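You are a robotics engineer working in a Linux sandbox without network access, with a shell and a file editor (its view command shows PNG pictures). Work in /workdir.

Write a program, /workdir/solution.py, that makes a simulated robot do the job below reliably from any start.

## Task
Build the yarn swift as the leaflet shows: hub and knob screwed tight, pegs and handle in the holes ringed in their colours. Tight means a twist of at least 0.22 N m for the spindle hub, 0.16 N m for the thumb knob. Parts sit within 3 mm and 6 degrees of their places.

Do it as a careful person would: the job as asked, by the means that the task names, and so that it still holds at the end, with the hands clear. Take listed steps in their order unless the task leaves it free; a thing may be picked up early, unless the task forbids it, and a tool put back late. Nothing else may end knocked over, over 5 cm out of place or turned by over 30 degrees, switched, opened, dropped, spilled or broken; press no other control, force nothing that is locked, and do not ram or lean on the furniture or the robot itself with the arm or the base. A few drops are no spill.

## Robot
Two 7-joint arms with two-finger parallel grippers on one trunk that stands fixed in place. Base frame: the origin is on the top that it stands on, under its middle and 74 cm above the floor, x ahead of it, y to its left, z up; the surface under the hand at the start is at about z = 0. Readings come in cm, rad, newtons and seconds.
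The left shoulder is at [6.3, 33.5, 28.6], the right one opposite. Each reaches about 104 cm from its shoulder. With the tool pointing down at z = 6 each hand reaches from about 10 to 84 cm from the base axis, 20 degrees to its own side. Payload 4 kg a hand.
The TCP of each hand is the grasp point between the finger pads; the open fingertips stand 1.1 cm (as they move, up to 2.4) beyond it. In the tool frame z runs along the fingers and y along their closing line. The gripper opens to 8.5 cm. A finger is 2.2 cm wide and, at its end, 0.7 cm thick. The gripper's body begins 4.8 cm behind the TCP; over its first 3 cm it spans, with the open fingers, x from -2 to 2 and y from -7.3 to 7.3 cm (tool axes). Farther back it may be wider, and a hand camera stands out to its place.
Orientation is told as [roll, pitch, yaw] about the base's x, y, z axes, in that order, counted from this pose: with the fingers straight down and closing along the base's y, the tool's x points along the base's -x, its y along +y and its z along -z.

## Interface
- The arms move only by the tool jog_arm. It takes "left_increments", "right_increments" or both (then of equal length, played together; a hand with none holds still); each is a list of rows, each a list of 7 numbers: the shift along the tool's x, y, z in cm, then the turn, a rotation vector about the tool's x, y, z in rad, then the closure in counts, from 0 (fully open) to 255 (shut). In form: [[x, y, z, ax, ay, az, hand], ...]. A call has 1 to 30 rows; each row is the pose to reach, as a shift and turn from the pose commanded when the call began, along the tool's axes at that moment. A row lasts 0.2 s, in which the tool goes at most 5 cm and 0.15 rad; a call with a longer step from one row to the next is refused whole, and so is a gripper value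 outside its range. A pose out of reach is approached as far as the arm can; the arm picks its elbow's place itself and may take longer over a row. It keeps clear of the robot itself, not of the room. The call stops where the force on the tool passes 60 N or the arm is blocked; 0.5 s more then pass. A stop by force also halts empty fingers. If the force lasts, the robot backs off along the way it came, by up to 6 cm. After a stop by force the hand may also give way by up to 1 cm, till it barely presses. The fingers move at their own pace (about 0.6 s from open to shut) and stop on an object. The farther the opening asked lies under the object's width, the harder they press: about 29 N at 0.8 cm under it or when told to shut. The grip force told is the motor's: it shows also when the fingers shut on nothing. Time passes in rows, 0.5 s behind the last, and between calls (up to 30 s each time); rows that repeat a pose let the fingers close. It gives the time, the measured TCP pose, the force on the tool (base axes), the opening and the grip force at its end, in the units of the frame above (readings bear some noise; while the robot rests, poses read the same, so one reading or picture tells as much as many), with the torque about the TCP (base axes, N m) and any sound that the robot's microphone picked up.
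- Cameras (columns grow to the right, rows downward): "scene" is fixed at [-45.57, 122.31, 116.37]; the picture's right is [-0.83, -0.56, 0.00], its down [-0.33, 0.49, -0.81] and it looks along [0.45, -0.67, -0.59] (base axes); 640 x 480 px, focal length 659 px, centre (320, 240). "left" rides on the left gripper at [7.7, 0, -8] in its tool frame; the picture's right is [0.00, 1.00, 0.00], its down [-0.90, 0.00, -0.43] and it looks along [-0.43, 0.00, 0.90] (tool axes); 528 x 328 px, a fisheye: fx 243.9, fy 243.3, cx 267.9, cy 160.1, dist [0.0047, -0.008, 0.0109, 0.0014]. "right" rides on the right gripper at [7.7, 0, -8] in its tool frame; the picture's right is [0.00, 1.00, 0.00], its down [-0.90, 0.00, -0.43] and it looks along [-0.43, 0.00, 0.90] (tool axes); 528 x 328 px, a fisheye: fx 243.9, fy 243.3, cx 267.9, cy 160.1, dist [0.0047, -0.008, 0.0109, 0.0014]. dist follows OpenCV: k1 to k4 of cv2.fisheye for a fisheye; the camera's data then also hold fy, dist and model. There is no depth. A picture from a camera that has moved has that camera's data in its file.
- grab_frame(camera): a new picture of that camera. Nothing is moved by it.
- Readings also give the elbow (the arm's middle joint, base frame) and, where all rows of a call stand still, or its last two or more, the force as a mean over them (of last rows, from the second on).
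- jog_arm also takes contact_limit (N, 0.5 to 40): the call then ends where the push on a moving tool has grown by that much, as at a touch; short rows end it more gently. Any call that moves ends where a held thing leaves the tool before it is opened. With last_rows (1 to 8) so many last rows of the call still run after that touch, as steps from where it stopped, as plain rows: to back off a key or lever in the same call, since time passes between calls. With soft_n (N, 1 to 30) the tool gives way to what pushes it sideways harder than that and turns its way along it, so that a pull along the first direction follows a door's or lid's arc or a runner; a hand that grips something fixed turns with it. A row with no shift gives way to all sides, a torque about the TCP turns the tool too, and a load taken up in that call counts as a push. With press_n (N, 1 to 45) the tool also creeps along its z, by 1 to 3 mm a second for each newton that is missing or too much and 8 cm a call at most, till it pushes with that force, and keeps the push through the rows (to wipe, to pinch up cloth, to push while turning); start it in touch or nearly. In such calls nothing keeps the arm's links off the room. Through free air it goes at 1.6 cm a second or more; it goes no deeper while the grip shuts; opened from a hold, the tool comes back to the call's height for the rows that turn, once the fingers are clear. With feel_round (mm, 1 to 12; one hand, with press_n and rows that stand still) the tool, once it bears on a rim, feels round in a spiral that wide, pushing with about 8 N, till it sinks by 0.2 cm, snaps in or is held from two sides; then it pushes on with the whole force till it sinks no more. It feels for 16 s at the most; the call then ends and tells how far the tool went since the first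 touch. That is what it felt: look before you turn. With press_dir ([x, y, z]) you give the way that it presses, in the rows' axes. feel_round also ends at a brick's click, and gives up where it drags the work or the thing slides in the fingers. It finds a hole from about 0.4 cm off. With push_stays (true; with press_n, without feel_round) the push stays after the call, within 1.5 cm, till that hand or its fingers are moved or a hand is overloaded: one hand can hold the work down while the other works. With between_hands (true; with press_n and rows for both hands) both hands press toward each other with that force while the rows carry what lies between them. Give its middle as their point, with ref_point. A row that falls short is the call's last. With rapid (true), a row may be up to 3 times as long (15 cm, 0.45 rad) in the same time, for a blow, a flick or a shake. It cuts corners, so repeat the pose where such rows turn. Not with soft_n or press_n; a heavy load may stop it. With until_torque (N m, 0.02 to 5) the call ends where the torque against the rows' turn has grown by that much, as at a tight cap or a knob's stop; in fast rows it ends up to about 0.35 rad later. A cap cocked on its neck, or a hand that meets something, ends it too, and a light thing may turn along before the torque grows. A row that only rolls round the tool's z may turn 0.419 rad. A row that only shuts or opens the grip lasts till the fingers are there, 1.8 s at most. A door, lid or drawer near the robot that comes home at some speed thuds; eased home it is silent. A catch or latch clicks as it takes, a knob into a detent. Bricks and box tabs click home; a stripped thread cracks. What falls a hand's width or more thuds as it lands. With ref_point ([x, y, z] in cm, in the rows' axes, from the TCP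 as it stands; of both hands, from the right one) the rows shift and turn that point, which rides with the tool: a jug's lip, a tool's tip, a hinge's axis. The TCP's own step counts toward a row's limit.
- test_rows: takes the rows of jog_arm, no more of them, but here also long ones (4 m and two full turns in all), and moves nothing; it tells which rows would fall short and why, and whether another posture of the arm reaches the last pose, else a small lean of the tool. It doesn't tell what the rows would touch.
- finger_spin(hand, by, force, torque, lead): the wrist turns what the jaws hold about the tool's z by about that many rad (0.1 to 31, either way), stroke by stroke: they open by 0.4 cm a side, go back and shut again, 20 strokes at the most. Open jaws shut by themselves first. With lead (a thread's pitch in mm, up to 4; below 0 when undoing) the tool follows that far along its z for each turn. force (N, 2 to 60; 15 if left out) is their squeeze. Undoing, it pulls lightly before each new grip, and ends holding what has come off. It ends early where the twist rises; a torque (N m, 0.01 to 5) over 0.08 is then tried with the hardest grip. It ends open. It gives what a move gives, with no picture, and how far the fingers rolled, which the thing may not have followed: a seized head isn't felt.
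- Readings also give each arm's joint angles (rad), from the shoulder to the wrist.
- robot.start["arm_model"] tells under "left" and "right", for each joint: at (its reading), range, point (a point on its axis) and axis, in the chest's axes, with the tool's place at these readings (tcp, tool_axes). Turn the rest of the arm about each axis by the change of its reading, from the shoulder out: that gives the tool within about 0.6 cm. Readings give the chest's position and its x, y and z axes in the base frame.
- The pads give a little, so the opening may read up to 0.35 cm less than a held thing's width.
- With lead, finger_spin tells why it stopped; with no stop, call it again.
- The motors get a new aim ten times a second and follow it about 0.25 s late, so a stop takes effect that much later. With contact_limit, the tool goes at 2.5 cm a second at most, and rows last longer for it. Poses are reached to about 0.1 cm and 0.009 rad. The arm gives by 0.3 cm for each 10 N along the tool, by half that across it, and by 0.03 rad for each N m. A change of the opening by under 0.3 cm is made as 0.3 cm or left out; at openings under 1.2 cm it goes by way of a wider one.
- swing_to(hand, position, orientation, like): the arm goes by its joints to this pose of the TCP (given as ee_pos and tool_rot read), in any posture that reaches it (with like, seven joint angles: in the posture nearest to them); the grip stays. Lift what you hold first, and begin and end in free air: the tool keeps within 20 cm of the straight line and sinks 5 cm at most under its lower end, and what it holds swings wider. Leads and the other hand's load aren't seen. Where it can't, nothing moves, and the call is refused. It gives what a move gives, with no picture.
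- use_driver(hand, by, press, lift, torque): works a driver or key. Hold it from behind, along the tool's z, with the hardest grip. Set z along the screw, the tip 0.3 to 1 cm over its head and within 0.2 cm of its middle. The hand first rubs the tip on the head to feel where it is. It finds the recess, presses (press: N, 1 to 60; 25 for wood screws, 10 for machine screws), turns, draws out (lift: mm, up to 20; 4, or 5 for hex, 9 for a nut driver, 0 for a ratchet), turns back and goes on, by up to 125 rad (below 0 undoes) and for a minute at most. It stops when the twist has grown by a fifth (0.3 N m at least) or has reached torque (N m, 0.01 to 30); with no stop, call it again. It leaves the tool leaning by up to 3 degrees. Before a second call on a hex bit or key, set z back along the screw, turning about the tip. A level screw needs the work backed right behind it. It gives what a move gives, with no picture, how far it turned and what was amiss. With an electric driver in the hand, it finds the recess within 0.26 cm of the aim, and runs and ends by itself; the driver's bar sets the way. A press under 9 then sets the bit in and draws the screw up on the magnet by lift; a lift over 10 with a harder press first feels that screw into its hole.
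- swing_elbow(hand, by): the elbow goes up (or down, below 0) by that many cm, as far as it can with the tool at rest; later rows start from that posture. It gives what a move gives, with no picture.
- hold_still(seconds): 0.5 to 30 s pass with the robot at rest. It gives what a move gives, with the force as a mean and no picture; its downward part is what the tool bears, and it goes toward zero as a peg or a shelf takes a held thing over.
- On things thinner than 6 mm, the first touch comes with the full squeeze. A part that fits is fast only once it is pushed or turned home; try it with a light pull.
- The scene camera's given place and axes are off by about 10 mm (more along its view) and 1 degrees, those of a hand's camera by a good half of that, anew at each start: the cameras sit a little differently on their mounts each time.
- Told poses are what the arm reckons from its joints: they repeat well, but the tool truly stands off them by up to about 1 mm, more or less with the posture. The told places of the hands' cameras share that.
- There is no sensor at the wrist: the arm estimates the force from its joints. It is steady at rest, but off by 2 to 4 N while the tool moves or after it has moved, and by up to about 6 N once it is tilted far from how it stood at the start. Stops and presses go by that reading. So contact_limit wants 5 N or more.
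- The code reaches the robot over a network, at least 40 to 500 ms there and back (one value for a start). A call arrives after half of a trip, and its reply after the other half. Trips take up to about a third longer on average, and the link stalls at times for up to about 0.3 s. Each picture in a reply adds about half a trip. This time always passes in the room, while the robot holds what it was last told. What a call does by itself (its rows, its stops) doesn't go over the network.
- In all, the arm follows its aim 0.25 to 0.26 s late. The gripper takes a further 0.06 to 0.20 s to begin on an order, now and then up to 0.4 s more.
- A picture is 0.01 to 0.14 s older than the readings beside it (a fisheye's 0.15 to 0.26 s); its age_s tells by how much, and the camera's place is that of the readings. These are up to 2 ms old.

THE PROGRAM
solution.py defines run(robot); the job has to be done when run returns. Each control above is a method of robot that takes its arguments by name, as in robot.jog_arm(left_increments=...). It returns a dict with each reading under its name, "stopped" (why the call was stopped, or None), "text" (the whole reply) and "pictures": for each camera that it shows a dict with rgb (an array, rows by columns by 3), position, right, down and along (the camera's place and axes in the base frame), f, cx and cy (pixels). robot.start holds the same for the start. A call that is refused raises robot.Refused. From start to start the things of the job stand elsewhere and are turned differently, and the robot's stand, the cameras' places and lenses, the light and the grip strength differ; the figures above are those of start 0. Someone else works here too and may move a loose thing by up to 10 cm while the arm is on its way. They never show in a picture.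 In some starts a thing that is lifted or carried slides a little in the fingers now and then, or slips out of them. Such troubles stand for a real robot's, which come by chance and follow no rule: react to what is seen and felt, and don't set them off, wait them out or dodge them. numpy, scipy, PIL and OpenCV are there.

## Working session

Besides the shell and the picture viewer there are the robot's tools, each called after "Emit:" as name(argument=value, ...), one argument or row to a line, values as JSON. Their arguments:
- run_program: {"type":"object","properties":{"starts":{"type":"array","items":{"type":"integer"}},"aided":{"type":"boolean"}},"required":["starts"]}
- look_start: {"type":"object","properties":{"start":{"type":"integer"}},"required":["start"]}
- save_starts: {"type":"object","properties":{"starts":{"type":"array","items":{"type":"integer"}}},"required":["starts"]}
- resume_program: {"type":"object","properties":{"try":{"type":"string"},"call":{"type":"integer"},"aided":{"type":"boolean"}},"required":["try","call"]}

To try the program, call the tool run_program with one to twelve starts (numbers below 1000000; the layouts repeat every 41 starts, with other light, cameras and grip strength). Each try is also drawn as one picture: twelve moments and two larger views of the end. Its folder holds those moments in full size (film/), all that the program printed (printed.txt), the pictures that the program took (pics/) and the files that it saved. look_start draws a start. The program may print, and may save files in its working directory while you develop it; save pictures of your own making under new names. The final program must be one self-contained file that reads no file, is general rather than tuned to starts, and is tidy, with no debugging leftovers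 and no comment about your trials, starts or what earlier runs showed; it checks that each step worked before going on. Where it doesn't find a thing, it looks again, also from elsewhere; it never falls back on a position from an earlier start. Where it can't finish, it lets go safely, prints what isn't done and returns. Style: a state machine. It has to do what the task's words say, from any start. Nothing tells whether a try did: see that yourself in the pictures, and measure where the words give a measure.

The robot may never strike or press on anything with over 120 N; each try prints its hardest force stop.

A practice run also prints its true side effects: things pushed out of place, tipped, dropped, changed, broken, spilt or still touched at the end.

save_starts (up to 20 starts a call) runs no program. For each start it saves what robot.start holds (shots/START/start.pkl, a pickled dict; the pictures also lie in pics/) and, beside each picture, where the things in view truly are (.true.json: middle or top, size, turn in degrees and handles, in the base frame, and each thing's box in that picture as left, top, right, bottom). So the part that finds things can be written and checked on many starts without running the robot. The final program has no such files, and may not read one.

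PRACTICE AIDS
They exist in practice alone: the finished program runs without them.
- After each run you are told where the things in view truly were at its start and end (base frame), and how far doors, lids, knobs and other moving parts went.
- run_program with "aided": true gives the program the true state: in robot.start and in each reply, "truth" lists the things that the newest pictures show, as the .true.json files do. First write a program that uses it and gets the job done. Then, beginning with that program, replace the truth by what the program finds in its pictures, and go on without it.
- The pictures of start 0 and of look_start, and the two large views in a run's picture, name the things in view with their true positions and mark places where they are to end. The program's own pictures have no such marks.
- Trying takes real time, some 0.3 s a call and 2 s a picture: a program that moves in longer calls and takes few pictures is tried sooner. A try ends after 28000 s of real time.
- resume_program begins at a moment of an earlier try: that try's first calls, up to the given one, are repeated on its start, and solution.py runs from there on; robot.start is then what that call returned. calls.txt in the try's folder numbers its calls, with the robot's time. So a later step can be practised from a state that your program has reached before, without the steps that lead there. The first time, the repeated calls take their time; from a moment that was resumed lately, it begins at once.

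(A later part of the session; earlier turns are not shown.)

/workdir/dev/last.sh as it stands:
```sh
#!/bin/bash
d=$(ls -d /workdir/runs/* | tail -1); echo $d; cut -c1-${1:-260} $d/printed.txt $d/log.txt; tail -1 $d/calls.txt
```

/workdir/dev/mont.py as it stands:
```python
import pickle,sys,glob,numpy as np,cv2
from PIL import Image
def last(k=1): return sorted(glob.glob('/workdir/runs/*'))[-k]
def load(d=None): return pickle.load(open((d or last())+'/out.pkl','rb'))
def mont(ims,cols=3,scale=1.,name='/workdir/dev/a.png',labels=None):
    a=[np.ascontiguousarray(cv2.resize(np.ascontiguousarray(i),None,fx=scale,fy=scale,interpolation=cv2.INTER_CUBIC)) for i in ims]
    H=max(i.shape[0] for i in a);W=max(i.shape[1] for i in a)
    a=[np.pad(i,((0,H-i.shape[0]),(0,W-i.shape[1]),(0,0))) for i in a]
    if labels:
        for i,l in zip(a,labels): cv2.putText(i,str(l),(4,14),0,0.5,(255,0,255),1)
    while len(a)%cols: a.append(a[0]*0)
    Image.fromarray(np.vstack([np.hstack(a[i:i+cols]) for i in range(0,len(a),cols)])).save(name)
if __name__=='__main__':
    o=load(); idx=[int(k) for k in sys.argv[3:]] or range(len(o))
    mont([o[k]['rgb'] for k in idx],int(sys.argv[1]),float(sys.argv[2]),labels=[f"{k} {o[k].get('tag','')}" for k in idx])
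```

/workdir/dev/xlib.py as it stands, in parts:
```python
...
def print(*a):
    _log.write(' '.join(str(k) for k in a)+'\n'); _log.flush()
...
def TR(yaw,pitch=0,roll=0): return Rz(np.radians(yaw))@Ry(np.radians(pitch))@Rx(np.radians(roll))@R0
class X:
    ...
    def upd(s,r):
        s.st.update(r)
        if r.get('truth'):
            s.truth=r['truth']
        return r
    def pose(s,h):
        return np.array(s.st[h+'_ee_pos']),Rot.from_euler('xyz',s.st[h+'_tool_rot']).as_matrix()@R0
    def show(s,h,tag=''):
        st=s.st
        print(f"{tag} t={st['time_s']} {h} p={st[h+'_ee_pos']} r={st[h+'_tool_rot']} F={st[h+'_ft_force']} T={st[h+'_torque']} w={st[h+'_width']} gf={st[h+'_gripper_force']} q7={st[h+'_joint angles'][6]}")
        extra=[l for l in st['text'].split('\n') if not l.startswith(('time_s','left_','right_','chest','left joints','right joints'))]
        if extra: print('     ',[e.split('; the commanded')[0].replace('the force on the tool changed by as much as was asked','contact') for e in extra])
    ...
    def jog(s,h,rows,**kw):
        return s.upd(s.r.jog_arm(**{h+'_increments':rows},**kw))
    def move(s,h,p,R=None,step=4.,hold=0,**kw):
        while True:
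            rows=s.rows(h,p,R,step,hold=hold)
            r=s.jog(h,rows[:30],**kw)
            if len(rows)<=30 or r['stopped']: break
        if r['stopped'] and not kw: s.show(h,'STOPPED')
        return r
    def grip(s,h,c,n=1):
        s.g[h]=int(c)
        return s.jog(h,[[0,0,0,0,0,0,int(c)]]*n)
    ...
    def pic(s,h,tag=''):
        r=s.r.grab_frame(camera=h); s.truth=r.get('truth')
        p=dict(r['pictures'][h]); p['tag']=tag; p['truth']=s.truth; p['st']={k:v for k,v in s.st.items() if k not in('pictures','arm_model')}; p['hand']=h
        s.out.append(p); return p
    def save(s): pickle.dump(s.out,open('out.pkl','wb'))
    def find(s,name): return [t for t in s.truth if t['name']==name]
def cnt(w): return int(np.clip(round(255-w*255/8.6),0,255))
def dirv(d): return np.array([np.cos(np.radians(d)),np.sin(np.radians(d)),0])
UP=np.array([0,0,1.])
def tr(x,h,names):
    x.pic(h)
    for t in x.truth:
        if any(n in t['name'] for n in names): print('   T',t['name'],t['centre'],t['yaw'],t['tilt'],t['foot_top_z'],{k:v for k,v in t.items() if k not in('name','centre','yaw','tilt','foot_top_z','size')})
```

View /workdir/dev/a.png

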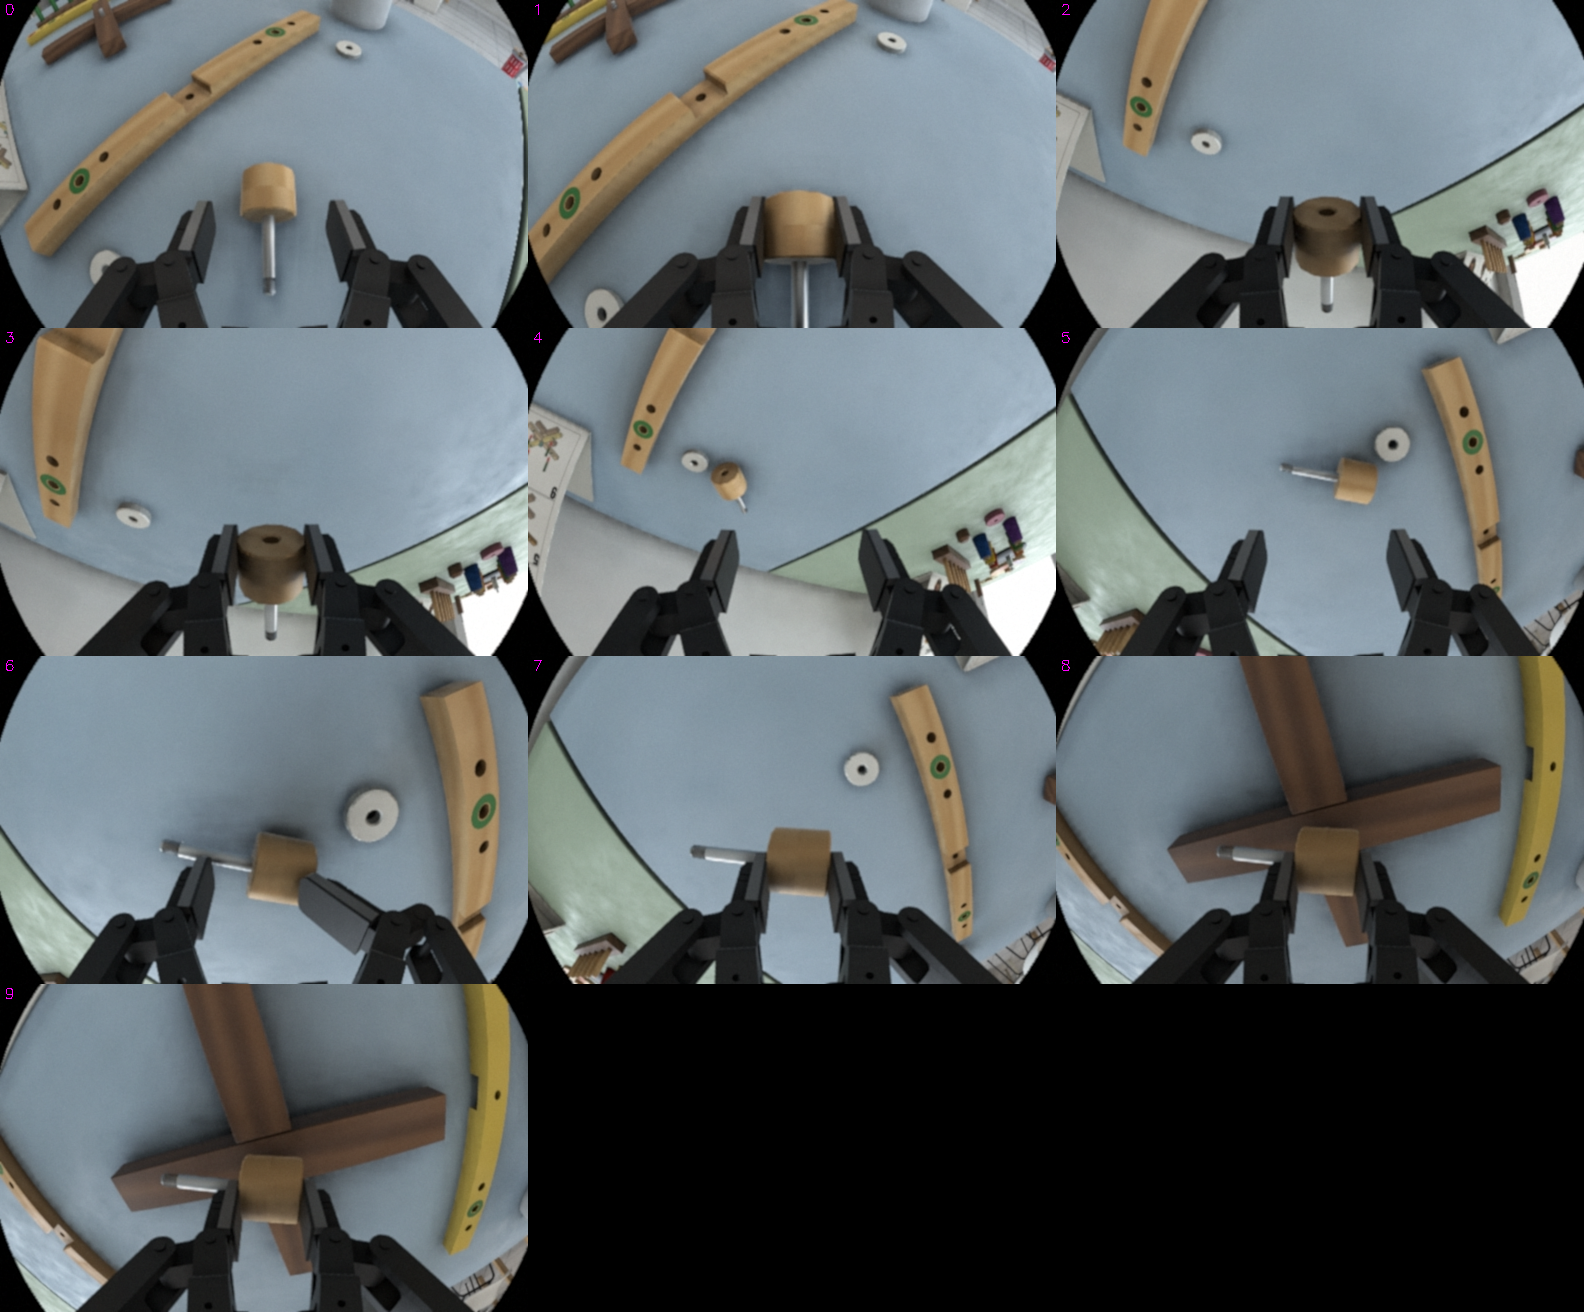

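```bash
cd /workdir; sed -n 56,70p runs/006_start0/calls.txt; cat > dev/e4.py <<'E'
def run(robot):
    x=X(robot); h='left'; x.g[h]=255
    x.show(h); p,R=x.pose(h)
    x.move(h,p+UP*1,step=.3); x.show(h); tr(x,h,['hub'])
    x.upd(robot.hold_still(seconds=3)); tr(x,h,['hub'])
    x.move(h,p+UP*10); x.show(h); tr(x,h,['hub'])
    q=np.array([48,44,14.])
    for pitch in (35,15,-10,-35):
        x.move(h,q,TR(40,pitch)); x.show(h); tr(x,h,['hub'])
    x.save()
E
cat dev/xlib.py dev/e4.py > solution.py
```

```text
56 95.5 s jog_arm
57 96.8 s jog_arm
58 98.5 s jog_arm
59 102.5 s jog_arm
60 106.5 s jog_arm
61 109.0 s jog_arm
62 110.3 s jog_arm
63 110.7 s grab_frame
64 112.4 s jog_arm
65 114.4 s jog_arm
66 114.8 s grab_frame
67 116.7 s jog_arm
68 120.8 s jog_arm
69 121.2 s grab_frame
70 126.3 s jog_arm
```

Emit:
resume_program(
  try="006_start0",
  call=65,
  aided=true,
)

```text
start 0: the program ran to its end; ended at 133 s after 14 calls; force stops 0; side effects: swift hub is still touched; picture: runs/007_start0/film.png
truly, at the start (base frame, cm): studded foot bar middle [25.3, -2.8, 2.1], turned -14.0 degrees; cross foot bar middle [31.9, 12.0, 1.4], turned -162.0 degrees; bearing ring middle [50.9, 36.4, 0.4], turned 87.0 degrees; bearing ring middle [17.7, 36.9, 0.4], turned 12.0 degrees; lower arm middle [35.7, 29.6, 1.1], turned 179.0 degrees; upper arm middle [28.6, -20.1, 1.1], turned -16.0 degrees; skein peg middle [28.7, -31.2, 5.8], turned 2.0 degrees; skein peg middle [33.2, -31.1, 5.8], turned 2.0 degrees; skein peg middle [37.7, -30.9, 5.8], turned 2.0 degrees; skein peg middle [42.2, -30.8, 5.8], turned 2.0 degrees; winding handle middle [17.9, -33.0, 2.7], turned 123.0 degrees; spindle hub middle [40.5, 43.2, 1.8], turned 40.0 degrees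; thumb knob middle [24.0, -41.6, 1.2], turned 84.0 degrees; yarn swift leaflet middle [65.6, 1.3, 13.3], turned -87.0 degrees; peg block middle [33.2, -31.1, 1.2], turned -88.0 degrees
truly, at the end (base frame, cm): studded foot bar middle [33.0, -1.0, 2.1], turned -14.0 degrees; cross foot bar middle [33.0, -1.0, 1.4], turned -104.0 degrees; bearing ring middle [50.9, 36.4, 0.4], turned 87.0 degrees; bearing ring middle [17.7, 36.9, 0.4], turned 12.0 degrees; lower arm middle [35.7, 29.6, 1.1], turned 179.0 degrees; upper arm middle [28.6, -20.1, 1.1], turned -16.0 degrees; skein peg middle [28.7, -31.2, 5.8], turned 2.0 degrees; skein peg middle [33.2, -31.1, 5.8], turned 2.0 degrees; skein peg middle [37.7, -30.9, 5.8], turned 2.0 degrees; skein peg middle [42.2, -30.8, 5.8], turned 2.0 degrees; winding handle middle [17.9, -33.0, 2.7], turned 123.0 degrees; spindle hub middle [48.5, 44.5, 15.9], turned -140.0 degrees; thumb knob middle [24.0, -41.6, 1.2], turned 84.0 degrees; peg block middle [33.2, -31.1, 1.2], turned -88.0 degrees
```

```bash
cd /workdir; dev/last.sh; python3 dev/mont.py 4 0.8
```

```text
/workdir/runs/007_start0
 t=114.4 left p=[39.03, 41.93, 2.49] r=[0.0, 0.962, 0.702] F=[-1.6, 2.1, 0.3] T=[-0.35, -0.17, 0.45] w=3.56 gf=28.5 q7=2.8
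 t=116.1 left p=[39.07, 41.93, 3.57] r=[0.0, 0.962, 0.702] F=[0.1, 1.9, -1.1] T=[-0.33, 0.01, 0.03] w=3.56 gf=29.0 q7=2.794
   T spindle hub [40.5, 43.2, 2.8] -44.0 90 [1.0, 4.6] {}
   T spindle hub [40.5, 43.2, 2.8] -44.0 90 [1.0, 4.6] {}
 t=122.6 left p=[39.02, 41.88, 12.46] r=[0.0, 0.962, 0.702] F=[0.0, 1.5, 0.0] T=[-0.28, -0.04, 0.12] w=3.56 gf=28.8 q7=2.754
   T spindle hub [40.5, 43.1, 11.8] -39.0 90 [9.9, 13.6] {}
 t=124.7 left p=[48.01, 44.0, 13.94] r=[0.002, 0.611, 0.695] F=[-0.9, 0.4, -2.4] T=[-0.25, 0.0, 0.03] w=3.56 gf=28.8 q7=2.71
   T spindle hub [49.6, 45.3, 14.0] -139.0 70 [11.0, 17.1] {}
 t=126.8 left p=[48.0, 43.97, 14.07] r=[-0.003, 0.258, 0.7] F=[0.1, 0.9, -1.0] T=[-0.32, 0.03, -0.06] w=3.56 gf=28.8 q7=2.649
   T spindle hub [49.4, 45.3, 14.8] -139.0 50 [10.8, 18.7] {}
 t=129.3 left p=[48.03, 44.07, 13.98] r=[0.002, -0.169, 0.698] F=[-0.6, 0.2, 0.0] T=[-0.02, -0.15, -0.05] w=3.56 gf=28.6 q7=2.393
   T spindle hub [49.1, 45.0, 15.4] -140.0 25 [11.0, 19.8] {}
 t=132.0 left p=[47.98, 44.01, 14.06] r=[-0.003, -0.609, 0.702] F=[-0.2, -0.9, -1.3] T=[0.18, -0.22, 0.04] w=3.56 gf=28.7 q7=1.667
   T spindle hub [48.5, 44.5, 15.9] -140.0 0 [11.9, 19.9] {}
79 132.4 s grab_frame
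```

```bash
cd /workdir; cat > dev/e5.py <<'E'
def run(robot):
    x=X(robot); h='left'; x.g[h]=255
    b=np.array([48,44,0.])
    x.move(h,b+UP*3.2); x.move(h,b+UP*1.2,step=.25,contact_limit=5); x.show(h);  tr(x,h,['hub'])
    x.grip(h,cnt(6.5)); p,R=x.pose(h); x.move(h,p-R[:,2]*4+UP*2); tr(x,h,['hub']); x.move(h,p-R[:,2]*4+UP*10)
    b=np.array(x.find('spindle hub')[0]['centre'])*[1,1,0]
    x.move(h,b+UP*13,TR(150)); x.pic(h); x.move(h,b+UP*3.7,hold=1); x.pic(h); x.grip(h,255); x.show(h,'grip'); 
    x.move(h,b+UP*14); tr(x,h,['hub'])
    C=np.array([33.0,-1.0,0])
    x.move(h,C+UP*14); x.move(h,C+UP*8.5,hold=2); tr(x,h,['hub'])
    x.move(h,C+UP*6,step=.2,contact_limit=5); x.show(h); tr(x,h,['hub','foot'])
    x.upd(robot.hold_still(seconds=.5))
    x.upd(robot.finger_spin(hand=h,by=6.3,lead=1.25,force=15,torque=0.07)); x.show(h); tr(x,h,['hub','foot'])
    x.upd(robot.finger_spin(hand=h,by=31,lead=1.25,force=15,torque=0.07)); x.show(h); tr(x,h,['hub','foot'])
    x.save()
E
cat dev/xlib.py dev/e5.py > solution.py
```

```text
(no output)
```

Emit:
resume_program(
  try="007_start0",
  call=78,
  aided=true,
)

```text
start 0: the program ran to its end; ended at 257 s after 24 calls; force stops 0; side effects: none; picture: runs/008_start0/film.png
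truly, at the start (base frame, cm): studded foot bar middle [25.3, -2.8, 2.1], turned -14.0 degrees; cross foot bar middle [31.9, 12.0, 1.4], turned -162.0 degrees; bearing ring middle [50.9, 36.4, 0.4], turned 87.0 degrees; bearing ring middle [17.7, 36.9, 0.4], turned 12.0 degrees; lower arm middle [35.7, 29.6, 1.1], turned 179.0 degrees; upper arm middle [28.6, -20.1, 1.1], turned -16.0 degrees; skein peg middle [28.7, -31.2, 5.8], turned 2.0 degrees; skein peg middle [33.2, -31.1, 5.8], turned 2.0 degrees; skein peg middle [37.7, -30.9, 5.8], turned 2.0 degrees; skein peg middle [42.2, -30.8, 5.8], turned 2.0 degrees; winding handle middle [17.9, -33.0, 2.7], turned 123.0 degrees; spindle hub middle [40.5, 43.2, 1.8], turned 40.0 degrees; thumb knob middle [24.0, -41.6, 1.2], turned 84.0 degrees; yarn swift leaflet middle [65.6, 1.3, 13.3], turned -87.0 degrees; peg block middle [33.2, -31.1, 1.2], turned -88.0 degrees
truly, at the end (base frame, cm): studded foot bar middle [33.1, -1.0, 2.1], turned -17.0 degrees; cross foot bar middle [33.1, -1.0, 1.4], turned -106.0 degrees; bearing ring middle [50.9, 36.4, 0.4], turned 87.0 degrees; bearing ring middle [17.7, 36.9, 0.4], turned 12.0 degrees; lower arm middle [35.7, 29.6, 1.1], turned 179.0 degrees; upper arm middle [28.6, -20.1, 1.1], turned -16.0 degrees; skein peg middle [28.7, -31.2, 5.8], turned 2.0 degrees; skein peg middle [33.2, -31.1, 5.8], turned 2.0 degrees; skein peg middle [37.7, -30.9, 5.8], turned 2.0 degrees; skein peg middle [42.2, -30.8, 5.8], turned 2.0 degrees; winding handle middle [17.9, -33.0, 2.7], turned 123.0 degrees; spindle hub middle [33.1, -1.0, 7.0], turned 169.0 degrees; thumb knob middle [24.0, -41.6, 1.2], turned 84.0 degrees; peg block middle [33.2, -31.1, 1.2], turned -88.0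 degrees; yarn swift leaflet middle [65.6, 1.3, 13.3], turned -87.0 degrees
```

```bash
cd /workdir; dev/last.sh 500; python3 dev/mont.py 3 1
```

```text
/workdir/runs/008_start0
 t=136.2 left p=[48.14, 43.94, 2.54] r=[-0.005, -0.614, 0.702] F=[-0.7, -1.8, 0.8] T=[0.31, -0.13, 0.17] w=3.56 gf=28.5 q7=1.658
      ['stopped in row 5 (left hand): contact']
   T spindle hub [48.7, 44.4, 4.4] -140.0 0 [0.4, 8.4] {}
   T spindle hub [48.8, 44.4, 4.0] -141.0 0 [0.0, 8.0] {}
grip t=152.5 left p=[48.77, 44.39, 3.71] r=[-0.002, -0.003, 2.613] F=[0.3, 1.7, -0.1] T=[-0.14, -0.14, -0.05] w=3.59 gf=28.7 q7=1.218
   T spindle hub [48.8, 44.4, 14.3] -141.0 0 [10.3, 18.3] {}
   T spindle hub [33.0, -1.0, 8.8] -141.0 0 [4.8, 12.8] {}
 t=163.4 left p=[32.97, -1.02, 7.14] r=[-0.002, -0.003, 2.613] F=[0.0, 0.3, -0.2] T=[-0.01, -0.08, 0.17] w=3.59 gf=28.8 q7=-0.009
      ['stopped in row 9 (left hand): contact']
   T studded foot bar [33.0, -1.0, 2.1] -14.0 0 [0.0, 4.1] {}
   T cross foot bar [33.0, -1.0, 1.4] -104.0 0 [0.0, 2.7] {}
   T spindle hub [33.0, -1.0, 7.4] -141.0 0 [3.4, 11.4] {}
 t=191.7 left p=[32.97, -1.09, 7.01] r=[0.002, -0.004, -0.546] F=[1.1, 0.1, 0.3] T=[-0.02, 0.08, -0.1] w=5.36 gf=0.1 q7=2.138
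      ['fingers rolled: 6.301', 'strokes: 3']
   T studded foot bar [32.9, -1.1, 2.1] -16.0 0 [0.0, 4.1] {}
   T cross foot bar [32.9, -1.0, 1.4] -105.0 0 [0.0, 2.7] {}
   T spindle hub [32.9, -1.1, 7.3] -142.0 0 [3.3, 11.3] {}
 t=256.1 left p=[33.05, -1.0, 6.82] r=[-0.002, -0.004, -1.417] F=[-0.7, 1.2, -0.5] T=[-0.16, -0.3, 0.01] w=5.36 gf=0.2 q7=2.805
      ['fingers rolled: 13.439', 'strokes: 5']
   T studded foot bar [33.1, -1.0, 2.1] -17.0 0 [0.0, 4.1] {}
   T cross foot bar [33.1, -1.0, 1.4] -106.0 0 [0.0, 2.7] {}
   T spindle hub [33.1, -1.0, 7.0] 169.0 0 [3.0, 11.0] {}
102 256.5 s grab_frame
```

View /workdir/dev/a.png

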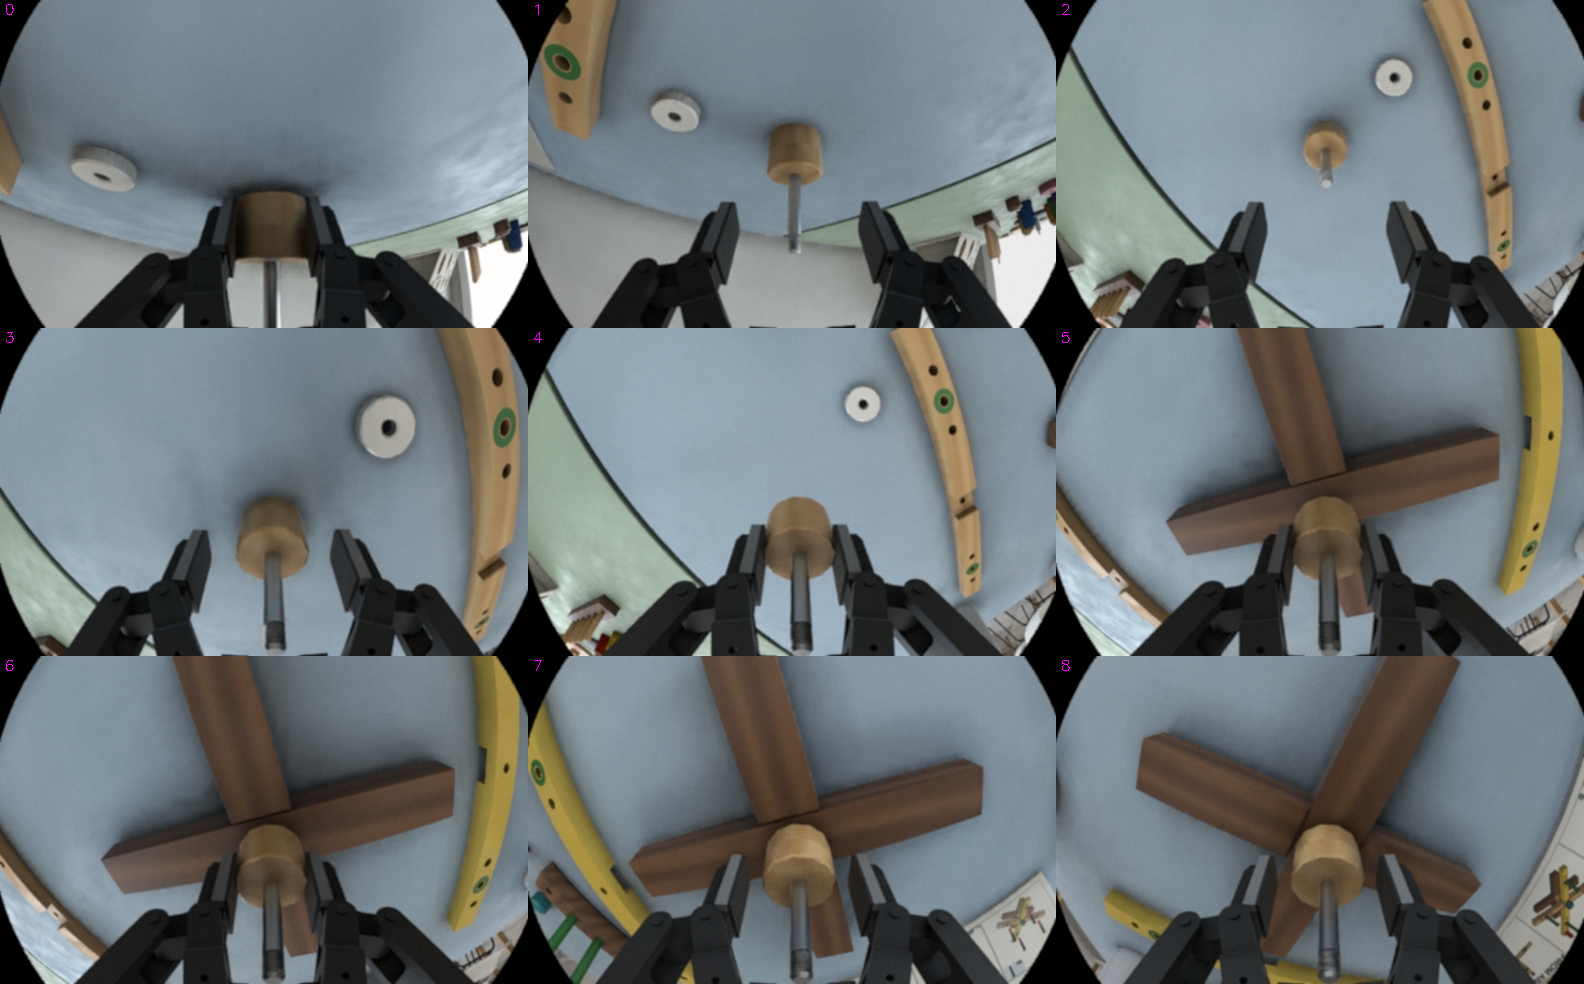

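```bash
cd /workdir; cat > dev/e6.py <<'E'
def run(robot):
    x=X(robot); h='left'; x.g[h]=cnt(5.3)
    for k in range(3):
        r=x.upd(robot.finger_spin(hand=h,by=31,lead=1.25,force=15,torque=0.3)); x.show(h); tr(x,h,['hub','foot'])
        print({k:v for k,v in r.items() if not k.startswith(('left','right','chest','text','truth'))})
    x.save()
E
cat dev/xlib.py dev/e6.py > solution.py
```

```text
(no output)
```

Emit:
resume_program(
  try="008_start0",
  call=101,
  aided=true,
)

```text
start 0: the program ran to its end; ended at 443 s after 6 calls; force stops 0; side effects: none; picture: runs/009_start0/film.png
truly, at the start (base frame, cm): studded foot bar middle [25.3, -2.8, 2.1], turned -14.0 degrees; cross foot bar middle [31.9, 12.0, 1.4], turned -162.0 degrees; bearing ring middle [50.9, 36.4, 0.4], turned 87.0 degrees; bearing ring middle [17.7, 36.9, 0.4], turned 12.0 degrees; lower arm middle [35.7, 29.6, 1.1], turned 179.0 degrees; upper arm middle [28.6, -20.1, 1.1], turned -16.0 degrees; skein peg middle [28.7, -31.2, 5.8], turned 2.0 degrees; skein peg middle [33.2, -31.1, 5.8], turned 2.0 degrees; skein peg middle [37.7, -30.9, 5.8], turned 2.0 degrees; skein peg middle [42.2, -30.8, 5.8], turned 2.0 degrees; winding handle middle [17.9, -33.0, 2.7], turned 123.0 degrees; spindle hub middle [40.5, 43.2, 1.8], turned 40.0 degrees; thumb knob middle [24.0, -41.6, 1.2], turned 84.0 degrees; yarn swift leaflet middle [65.6, 1.3, 13.3], turned -87.0 degrees; peg block middle [33.2, -31.1, 1.2], turned -88.0 degrees
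truly, at the end (base frame, cm): studded foot bar middle [32.7, -1.3, 2.1], turned -170.0 degrees; cross foot bar middle [32.7, -1.3, 1.4], turned 102.0 degrees; bearing ring middle [50.9, 36.4, 0.4], turned 87.0 degrees; bearing ring middle [17.7, 36.9, 0.4], turned 12.0 degrees; lower arm middle [35.7, 29.6, 1.1], turned 179.0 degrees; upper arm middle [28.6, -20.1, 1.1], turned -16.0 degrees; skein peg middle [28.7, -31.2, 5.8], turned 2.0 degrees; skein peg middle [33.2, -31.1, 5.8], turned 2.0 degrees; skein peg middle [37.7, -30.9, 5.8], turned 2.0 degrees; skein peg middle [42.2, -30.8, 5.8], turned 2.0 degrees; winding handle middle [17.9, -33.0, 2.7], turned 123.0 degrees; spindle hub middle [32.7, -1.3, 6.7], turned 54.0 degrees; thumb knob middle [24.0, -41.6, 1.2], turned 84.0 degrees; peg block middle [33.2, -31.1, 1.2], turned -88.0 degrees; yarn swift leaflet middle [65.6, 1.3, 13.3], turned -87.0 degrees
```

```bash
cd /workdir; dev/last.sh 500; ls $(ls -d runs/* | tail -1)
```

```text
/workdir/runs/009_start0
 t=313.8 left p=[32.93, -1.45, 6.7] r=[-0.004, -0.007, -1.428] F=[-0.7, 0.6, -0.2] T=[-0.17, -0.16, -0.06] w=5.33 gf=0.0 q7=2.8
      ['fingers rolled: 12.566', 'strokes: 5']
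   T studded foot bar [32.9, -1.4, 2.1] -29.0 0 [0.0, 4.1] {}
   T cross foot bar [32.9, -1.4, 1.4] -118.0 0 [0.0, 2.7] {}
   T spindle hub [32.9, -1.4, 6.8] 174.0 0 [2.8, 10.8] {}
{'stopped': None, 'time_s': 313.8, 'fingers rolled': 12.566, 'strokes': 5, 'pictures': {}}
 t=374.4 left p=[32.8, -1.2, 6.54] r=[0.0, 0.004, -1.422] F=[-0.6, 0.7, -0.4] T=[-0.21, -0.15, -0.1] w=5.33 gf=0.1 q7=2.784
      ['fingers rolled: 12.566', 'strokes: 5']
   T studded foot bar [32.9, -1.3, 2.1] -48.0 0 [0.0, 4.1] {}
   T cross foot bar [32.9, -1.3, 1.4] -137.0 0 [0.0, 2.7] {}
   T spindle hub [32.9, -1.3, 6.7] 177.0 0 [2.7, 10.7] {}
{'stopped': None, 'time_s': 374.4, 'fingers rolled': 12.566, 'strokes': 5, 'pictures': {}}
 t=442.6 left p=[32.93, -1.11, 6.59] r=[0.0, 0.0, 0.733] F=[-0.1, 1.2, -0.8] T=[-0.2, -0.09, -0.08] w=5.25 gf=0.1 q7=0.997
      ['fingers rolled: 7.261', 'strokes: 7']
   T studded foot bar [32.7, -1.3, 2.1] -170.0 0 [0.0, 4.1] {}
   T cross foot bar [32.7, -1.3, 1.4] 102.0 0 [0.0, 2.7] {}
   T spindle hub [32.7, -1.3, 6.7] 54.0 0 [2.7, 10.7] {}
{'stopped': None, 'time_s': 442.6, 'fingers rolled': 7.261, 'strokes': 7, 'pictures': {}}
107 443.0 s grab_frame
calls.txt
film
film.png
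log.txt
out.pkl
pics
printed.txt
solution.py
```

```bash
cd /workdir; cat > dev/e7.py <<'E'
def roll(x,h,a,step=.4,**kw):
    n=int(np.ceil(abs(a)/step))
    return x.jog(h,[[0,0,0,0,0,a*k/n,x.g[h]] for k in range(1,n+1)],**kw)
def run(robot):
    x=X(robot); h='left'; x.g[h]=cnt(5.3)
    for s in range(3):
        p,R=x.pose(h); x.move(h,[32.9,-1.4,6.5]); roll(x,h,-2.7-x.st['left_joint angles'][6]); x.show(h,'back')
        x.grip(h,255); x.show(h,'grip')
        x.jog(h,[[0,0,0,0,0,0,255]]*6,press_n=15); x.show(h,'press')
        if s==0:
            roll(x,h,5.4,step=.3,press_n=15,until_torque=0.15); x.show(h,'roll'); tr(x,h,['hub','stud'])
        if s==1:
            roll(x,h,5.4,step=.3,press_n=15,until_torque=0.15); x.show(h,'roll'); tr(x,h,['hub','stud'])
        if s==2:
            for k in range(22):
                roll(x,h,.1,step=.05,press_n=15); x.show(h,'roll')
                if k%3==0: tr(x,h,['hub','stud'])
        x.grip(h,cnt(5.3)); x.show(h,'open')
    tr(x,h,['hub','stud'])
    x.save()
E
cat dev/xlib.py dev/e7.py > solution.py
```

```text
(no output)
```

Emit:
resume_program(
  try="009_start0",
  call=102,
  aided=true,
)

```text
start 0: the program ran to its end; ended at 397 s after 50 calls; force stops 0; side effects: swift hub is still touched; picture: runs/010_start0/film.png
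truly, at the start (base frame, cm): studded foot bar middle [25.3, -2.8, 2.1], turned -14.0 degrees; cross foot bar middle [31.9, 12.0, 1.4], turned -162.0 degrees; bearing ring middle [50.9, 36.4, 0.4], turned 87.0 degrees; bearing ring middle [17.7, 36.9, 0.4], turned 12.0 degrees; lower arm middle [35.7, 29.6, 1.1], turned 179.0 degrees; upper arm middle [28.6, -20.1, 1.1], turned -16.0 degrees; skein peg middle [28.7, -31.2, 5.8], turned 2.0 degrees; skein peg middle [33.2, -31.1, 5.8], turned 2.0 degrees; skein peg middle [37.7, -30.9, 5.8], turned 2.0 degrees; skein peg middle [42.2, -30.8, 5.8], turned 2.0 degrees; winding handle middle [17.9, -33.0, 2.7], turned 123.0 degrees; spindle hub middle [40.5, 43.2, 1.8], turned 40.0 degrees; thumb knob middle [24.0, -41.6, 1.2], turned 84.0 degrees; yarn swift leaflet middle [65.6, 1.3, 13.3], turned -87.0 degrees; peg block middle [33.2, -31.1, 1.2], turned -88.0 degrees
truly, at the end (base frame, cm): studded foot bar middle [33.0, -1.5, 2.1], turned -28.0 degrees; cross foot bar middle [33.0, -1.4, 1.4], turned -118.0 degrees; bearing ring middle [50.9, 36.4, 0.4], turned 87.0 degrees; bearing ring middle [17.7, 36.9, 0.4], turned 12.0 degrees; lower arm middle [35.7, 29.6, 1.1], turned 179.0 degrees; upper arm middle [28.6, -20.1, 1.1], turned -16.0 degrees; skein peg middle [28.7, -31.2, 5.8], turned 2.0 degrees; skein peg middle [33.2, -31.1, 5.8], turned 2.0 degrees; skein peg middle [37.7, -30.9, 5.8], turned 2.0 degrees; skein peg middle [42.2, -30.8, 5.8], turned 2.0 degrees; winding handle middle [17.9, -33.0, 2.7], turned 123.0 degrees; spindle hub middle [33.0, -1.5, 6.7], turned -175.0 degrees; thumb knob middle [24.0, -41.6, 1.2], turned 84.0 degrees; peg block middle [33.2, -31.1, 1.2], turned -88.0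 degrees; yarn swift leaflet middle [65.6, 1.3, 13.3], turned -87.0 degrees
```

```bash
cd /workdir; dev/last.sh 300
```

```text
/workdir/runs/010_start0
back t=320.3 left p=[32.88, -1.46, 6.5] r=[0.002, -0.001, -2.211] F=[-0.2, 1.6, -0.2] T=[-0.25, -0.08, -0.03] w=5.33 gf=0.1 q7=-0.939
grip t=322.3 left p=[32.87, -1.43, 6.48] r=[0.0, -0.001, -2.211] F=[-0.2, 1.2, 0.4] T=[-0.2, -0.11, 0.0] w=3.56 gf=29.2 q7=-0.939
press t=324.4 left p=[32.88, -1.44, 6.48] r=[0.0, -0.003, -2.211] F=[-3.4, 4.1, 16.2] T=[-0.08, -0.03, -0.04] w=3.56 gf=29.0 q7=-0.939
roll t=335.9 left p=[32.99, -1.48, 6.39] r=[-0.002, -0.005, -1.079] F=[-0.5, 0.8, -0.6] T=[0.04, -0.12, 0.06] w=3.56 gf=29.0 q7=2.964
      ['stopped in row 19 (left hand): the torque grew by the amount asked']
   T studded foot bar [32.9, -1.4, 2.1] -28.0 0 [0.0, 4.1] {}
   T spindle hub [32.9, -1.4, 6.7] -121.0 0 [2.7, 10.7] {}
open t=338.0 left p=[33.0, -1.48, 6.39] r=[-0.002, -0.005, -1.079] F=[-0.3, 0.5, -0.7] T=[0.02, -0.15, 0.04] w=5.28 gf=0.1 q7=2.964
back t=344.6 left p=[32.86, -1.43, 6.49] r=[0.002, -0.007, -1.71] F=[-0.1, 0.9, -0.3] T=[-0.25, -0.13, -0.01] w=5.28 gf=0.1 q7=-1.382
grip t=346.6 left p=[32.87, -1.39, 6.48] r=[0.004, -0.007, -1.714] F=[0.1, 1.2, -0.5] T=[-0.26, -0.27, -0.04] w=3.59 gf=28.3 q7=-1.379
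press t=348.7 left p=[32.89, -1.4, 6.47] r=[0.002, -0.009, -1.714] F=[-3.9, 3.9, 15.2] T=[-0.17, -0.23, -0.03] w=3.59 gf=29.1 q7=-1.379
roll t=350.5 left p=[32.93, -1.42, 6.46] r=[0.004, -0.009, -2.152] F=[-2.2, 1.9, 0.4] T=[-0.19, -0.3, -0.04] w=3.59 gf=28.7 q7=-0.993
      ['stopped in row 3 (left hand): the torque grew by the amount asked']
   T studded foot bar [32.9, -1.4, 2.1] -27.0 0 [0.0, 4.1] {}
   T spindle hub [32.9, -1.4, 6.7] -146.0 0 [2.7, 10.7] {}
open t=352.4 left p=[32.99, -1.44, 6.48] r=[0.004, -0.009, -2.152] F=[-1.9, 1.1, 1.1] T=[-0.17, -0.45, 0.0] w=5.28 gf=0.1 q7=-0.993
back t=356.1 left p=[32.85, -1.38, 6.45] r=[-0.005, -0.005, -0.444] F=[0.8, 0.8, -1.5] T=[-0.15, 0.03, 0.02] w=5.28 gf=0.3 q7=-2.536
grip t=358.1 left p=[32.85, -1.4, 6.5] r=[-0.007, -0.005, -0.445] F=[0.6, 0.8, 0.2] T=[-0.01, 0.02, -0.01] w=3.56 gf=29.0 q7=-2.534
press t=360.2 left p=[32.86, -1.41, 6.5] r=[-0.007, -0.005, -0.445] F=[-2.8, 3.0, 15.6] T=[0.11, 0.06, -0.01] w=3.56 gf=28.6 q7=-2.534
roll t=361.6 left p=[32.87, -1.4, 6.5] r=[-0.007, -0.005, -0.54] F=[-2.2, 3.4, 12.8] T=[-0.01, 0.06, 0.09] w=3.56 gf=29.0 q7=-2.445
   T studded foot bar [32.9, -1.4, 2.1] -27.0 0 [0.0, 4.1] {}
   T spindle hub [32.9, -1.4, 6.7] -151.0 0 [2.7, 10.7] {}
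roll t=363.5 left p=[32.88, -1.4, 6.5] r=[-0.007, -0.005, -0.635] F=[-2.0, 4.6, 15.6] T=[-0.1, 0.05, 0.06] w=3.56 gf=29.1 q7=-2.354
roll t=364.8 left p=[32.89, -1.4, 6.5] r=[-0.009, -0.005, -0.735] F=[-3.6, 4.1, 15.2] T=[-0.16, -0.03, 0.33] w=3.56 gf=28.9 q7=-2.26
roll t=366.1 left p=[32.95, -1.47, 6.42] r=[-0.012, -0.009, -0.838] F=[-2.6, 2.5, 13.2] T=[-0.04, 0.01, 0.09] w=3.59 gf=29.1 q7=-2.157
   T studded foot bar [32.9, -1.5, 2.1] -27.0 0 [0.0, 4.1] {}
   T spindle hub [32.9, -1.5, 6.7] -164.0 0 [2.7, 10.7] {}
roll t=368.0 left p=[33.02, -1.54, 6.32] r=[-0.007, -0.013, -0.939] F=[-0.4, 1.0, 13.5] T=[-0.07, -0.02, 0.1] w=3.59 gf=29.2 q7=-2.066
roll t=369.4 left p=[32.98, -1.53, 6.14] r=[-0.005, -0.014, -1.038] F=[-1.0, 0.4, 11.0] T=[-0.15, -0.15, 0.27] w=3.56 gf=28.7 q7=-1.972
roll t=370.7 left p=[32.99, -1.54, 6.01] r=[-0.004, -0.015, -1.134] F=[0.4, 0.3, 11.4] T=[-0.2, -0.06, 0.47] w=3.56 gf=28.8 q7=-1.878
   T studded foot bar [32.9, -1.5, 2.1] -27.0 0 [0.0, 4.1] {}
   T spindle hub [32.9, -1.5, 6.7] -165.0 0 [2.7, 10.7] {}
roll t=372.7 left p=[32.99, -1.56, 5.85] r=[-0.004, -0.016, -1.234] F=[-1.4, -0.2, 13.3] T=[-0.12, -0.04, 0.51] w=3.59 gf=28.4 q7=-1.784
roll t=374.1 left p=[32.99, -1.55, 5.84] r=[-0.005, -0.012, -1.326] F=[-2.0, 0.3, 16.4] T=[-0.04, -0.24, 0.56] w=3.59 gf=29.3 q7=-1.702
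roll t=375.4 left p=[32.98, -1.58, 5.84] r=[-0.004, -0.019, -1.435] F=[-2.0, 0.0, 15.3] T=[-0.18, -0.1, 0.39] w=3.59 gf=28.7 q7=-1.595
   T studded foot bar [32.9, -1.5, 2.1] -27.0 0 [0.0, 4.1] {}
   T spindle hub [32.9, -1.5, 6.7] -168.0 0 [2.7, 10.7] {}
roll t=377.3 left p=[32.97, -1.58, 5.84] r=[0.0, -0.019, -1.532] F=[-0.8, -0.8, 14.4] T=[-0.02, 0.03, 0.43] w=3.56 gf=28.7 q7=-1.504
roll t=378.6 left p=[32.96, -1.58, 5.84] r=[-0.002, -0.017, -1.627] F=[-1.7, -0.4, 15.9] T=[-0.05, -0.22, 0.29] w=3.56 gf=28.3 q7=-1.421
roll t=379.9 left p=[32.94, -1.58, 5.83] r=[0.002, -0.018, -1.725] F=[-2.9, 0.1, 16.6] T=[-0.08, -0.26, 0.45] w=3.56 gf=29.0 q7=-1.33
   T studded foot bar [32.9, -1.4, 2.1] -27.0 0 [0.0, 4.1] {}
   T spindle hub [32.9, -1.4, 6.7] -171.0 0 [2.7, 10.7] {}
roll t=381.9 left p=[32.94, -1.58, 5.84] r=[0.001, -0.017, -1.827] F=[-2.1, 0.6, 16.2] T=[-0.28, 0.03, 0.5] w=3.56 gf=28.8 q7=-1.239
roll t=383.2 left p=[32.92, -1.55, 5.83] r=[0.003, -0.017, -1.927] F=[-2.6, 1.4, 14.1] T=[-0.09, -0.08, 0.25] w=3.56 gf=28.8 q7=-1.148
roll t=384.5 left p=[32.92, -1.53, 5.82] r=[0.005, -0.014, -2.03] F=[-2.2, 1.7, 18.1] T=[0.06, -0.09, 0.47] w=3.59 gf=28.7 q7=-1.058
   T studded foot bar [33.0, -1.4, 2.1] -28.0 0 [0.0, 4.1] {}
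   T spindle hub [32.9, -1.4, 6.7] -171.0 0 [2.7, 10.7] {}
roll t=386.5 left p=[32.91, -1.52, 5.83] r=[0.007, -0.014, -2.133] F=[-1.1, 1.1, 13.6] T=[-0.07, 0.03, 0.18] w=3.59 gf=29.0 q7=-0.967
roll t=387.8 left p=[32.91, -1.52, 5.83] r=[0.007, -0.014, -2.238] F=[-3.0, 2.0, 13.9] T=[-0.03, -0.16, 0.38] w=3.56 gf=28.7 q7=-0.874
roll t=389.2 left p=[32.91, -1.51, 5.83] r=[0.009, -0.012, -2.335] F=[-1.7, 0.8, 13.0] T=[0.38, -0.02, 0.31] w=3.56 gf=29.1 q7=-0.787
   T studded foot bar [33.0, -1.5, 2.1] -28.0 0 [0.0, 4.1] {}
   T spindle hub [33.0, -1.5, 6.7] -172.0 0 [2.7, 10.7] {}
roll t=391.1 left p=[32.91, -1.51, 5.83] r=[0.01, -0.012, -2.421] F=[-3.4, 1.1, 16.5] T=[0.18, -0.08, 0.73] w=3.51 gf=29.0 q7=-0.71
roll t=392.4 left p=[32.91, -1.5, 5.82] r=[0.011, -0.012, -2.518] F=[-2.6, 1.0, 15.9] T=[0.41, 0.0, 0.83] w=3.56 gf=28.8 q7=-0.627
roll t=393.8 left p=[32.92, -1.49, 5.82] r=[0.01, -0.007, -2.625] F=[-2.2, 1.6, 15.5] T=[0.14, 0.02, 0.62] w=3.56 gf=29.2 q7=-0.536
   T studded foot bar [33.0, -1.5, 2.1] -28.0 0 [0.0, 4.1] {}
   T spindle hub [33.0, -1.5, 6.7] -175.0 0 [2.7, 10.7] {}
open t=396.4 left p=[32.92, -1.49, 5.85] r=[0.011, -0.007, -2.63] F=[-0.7, 0.5, 0.7] T=[0.0, -0.22, 0.0] w=5.28 gf=0.1 q7=-0.534
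   T studded foot bar [33.0, -1.5, 2.1] -28.0 0 [0.0, 4.1] {}
   T spindle hub [33.0, -1.5, 6.7] -175.0 0 [2.7, 10.7] {}
152 396.8 s grab_frame
```

```bash
cd /workdir; cat >> dev/xlib.py <<'E'
def roll(x,h,a,step=.4,**kw):
    n=int(np.ceil(abs(a)/step))
    return x.jog(h,[[0,0,0,0,0,a*k/n,x.g[h]] for k in range(1,n+1)],**kw)
def turn_to(x,h,yaw):
    p,R=x.pose(h); q=x.st[h+'_joint angles']
    cur=np.arctan2(-R[1,0],-R[0,0]); az=np.arctan2(p[1]-(33 if h=='left' else -33),p[0]-6)
    a=(cur-az)%(2*np.pi); b=(np.radians(yaw)-az)%(2*np.pi)
    if abs(a-b)>.01: roll(x,h,a-b)
def put(x,h,p,zend,names,press=6):
    x.move(h,p,hold=2); tr(x,h,names)
    x.move(h,[p[0],p[1],zend-.4],step=.3,contact_limit=5); x.show(h,'down')
    if x.pose(h)[0][2]>zend+.25:
        x.jog(h,[[0,0,0,0,0,0,255]]*5,press_n=press,feel_round=3); x.show(h,'feel')
    tr(x,h,names)
E
cat > dev/e8.py <<'E'
def run(robot):
    x=X(robot); h='left'; x.g[h]=cnt(5.3); C=np.array([33,-1.5,0]); Y=-28
    x.move(h,C+UP*18); turn_to(x,h,150)
    b=np.array([50.9,36.4,0]); x.move(h,[45,25,18],TR(120)); x.move(h,b+UP*12,TR(90)); x.grip(h,cnt(5)); x.move(h,b+UP*2.5,hold=1); x.pic(h); x.grip(h,255); x.show(h,'grip')
    x.move(h,b+UP*18); x.move(h,C+UP*18,TR(120)); put(x,h,C+UP*13.6,8.4,['ring','hub']); x.grip(h,cnt(5)); x.move(h,C+UP*18); tr(x,h,['ring'])
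    c=np.array([35.7,29.6,0]); g=c-3.5*dirv(-1)
    x.move(h,g+UP*18,TR(179)); x.move(h,g+UP*2.7,hold=1); x.grip(h,255); x.show(h,'grip'); x.move(h,g+UP*17); tr(x,h,['lower'])
    g=C-3.5*dirv(Y); x.move(h,g+UP*17,TR(Y+180)); put(x,h,g+UP*13.9,9.4,['lower','hub']); x.grip(h,cnt(5)); x.move(h,g+UP*20); tr(x,h,['lower'])
    Y=x.find('lower arm')[0]['yaw']
    x.move(h,[35,35,25],TR(150))
    h='right'
    x.move(h,[35,-35,25],TR(90)); c=np.array([28.6,-20.1,0]); g=c-3.5*dirv(-16)
    x.grip(h,cnt(5)); x.move(h,g+UP*18,TR(164)); x.move(h,g+UP*2.7,hold=1); x.grip(h,255); x.show(h,'grip'); x.move(h,g+UP*17); tr(x,h,['upper'])
    u=(Y+90+180)%180-180
    g=C-3.5*dirv(u); x.move(h,g+UP*17,TR(u+180)); put(x,h,g+UP*13.9,9.4,['upper','lower']); x.grip(h,cnt(5)); x.move(h,g+UP*20); tr(x,h,['upper','lower'])
    x.save()
E
cat dev/xlib.py dev/e8.py > solution.py
```

```text
(no output)
```

Emit:
resume_program(
  try="010_start0",
  call=151,
  aided=true,
)

```text
start 0: the program ran to its end; ended at 504 s after 48 calls; force stops 0; side effects: none; picture: runs/011_start0/film.png
truly, at the start (base frame, cm): studded foot bar middle [25.3, -2.8, 2.1], turned -14.0 degrees; cross foot bar middle [31.9, 12.0, 1.4], turned -162.0 degrees; bearing ring middle [50.9, 36.4, 0.4], turned 87.0 degrees; bearing ring middle [17.7, 36.9, 0.4], turned 12.0 degrees; lower arm middle [35.7, 29.6, 1.1], turned 179.0 degrees; upper arm middle [28.6, -20.1, 1.1], turned -16.0 degrees; skein peg middle [28.7, -31.2, 5.8], turned 2.0 degrees; skein peg middle [33.2, -31.1, 5.8], turned 2.0 degrees; skein peg middle [37.7, -30.9, 5.8], turned 2.0 degrees; skein peg middle [42.2, -30.8, 5.8], turned 2.0 degrees; winding handle middle [17.9, -33.0, 2.7], turned 123.0 degrees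; spindle hub middle [40.5, 43.2, 1.8], turned 40.0 degrees; thumb knob middle [24.0, -41.6, 1.2], turned 84.0 degrees; yarn swift leaflet middle [65.6, 1.3, 13.3], turned -87.0 degrees; peg block middle [33.2, -31.1, 1.2], turned -88.0 degrees
truly, at the end (base frame, cm): studded foot bar middle [33.0, -1.5, 2.1], turned -28.0 degrees; cross foot bar middle [33.0, -1.5, 1.4], turned -118.0 degrees; bearing ring middle [42.7, 16.4, 0.4], turned 20.0 degrees; bearing ring middle [17.7, 36.9, 0.4], turned 12.0 degrees; lower arm middle [33.0, -1.5, 6.8], turned 152.0 degrees; upper arm middle [33.0, -1.5, 6.8], turned -118.0 degrees; skein peg middle [28.7, -31.2, 5.8], turned 2.0 degrees; skein peg middle [33.2, -31.1, 5.8], turned 2.0 degrees; skein peg middle [37.7, -30.9, 5.8], turned 2.0 degrees; skein peg middle [42.2, -30.8, 5.8], turned 2.0 degrees; winding handle middle [17.9, -33.0, 2.7], turned 123.0 degrees; spindle hub middle [33.0, -1.5, 6.7], turned -175.0 degrees; thumb knob middle [24.0, -41.6, 1.2], turned 84.0 degrees; yarn swift leaflet middle [65.6, 1.3, 13.3], turned -87.0 degrees; peg block middle [33.2, -31.1, 1.2], turned -88.0 degrees
```

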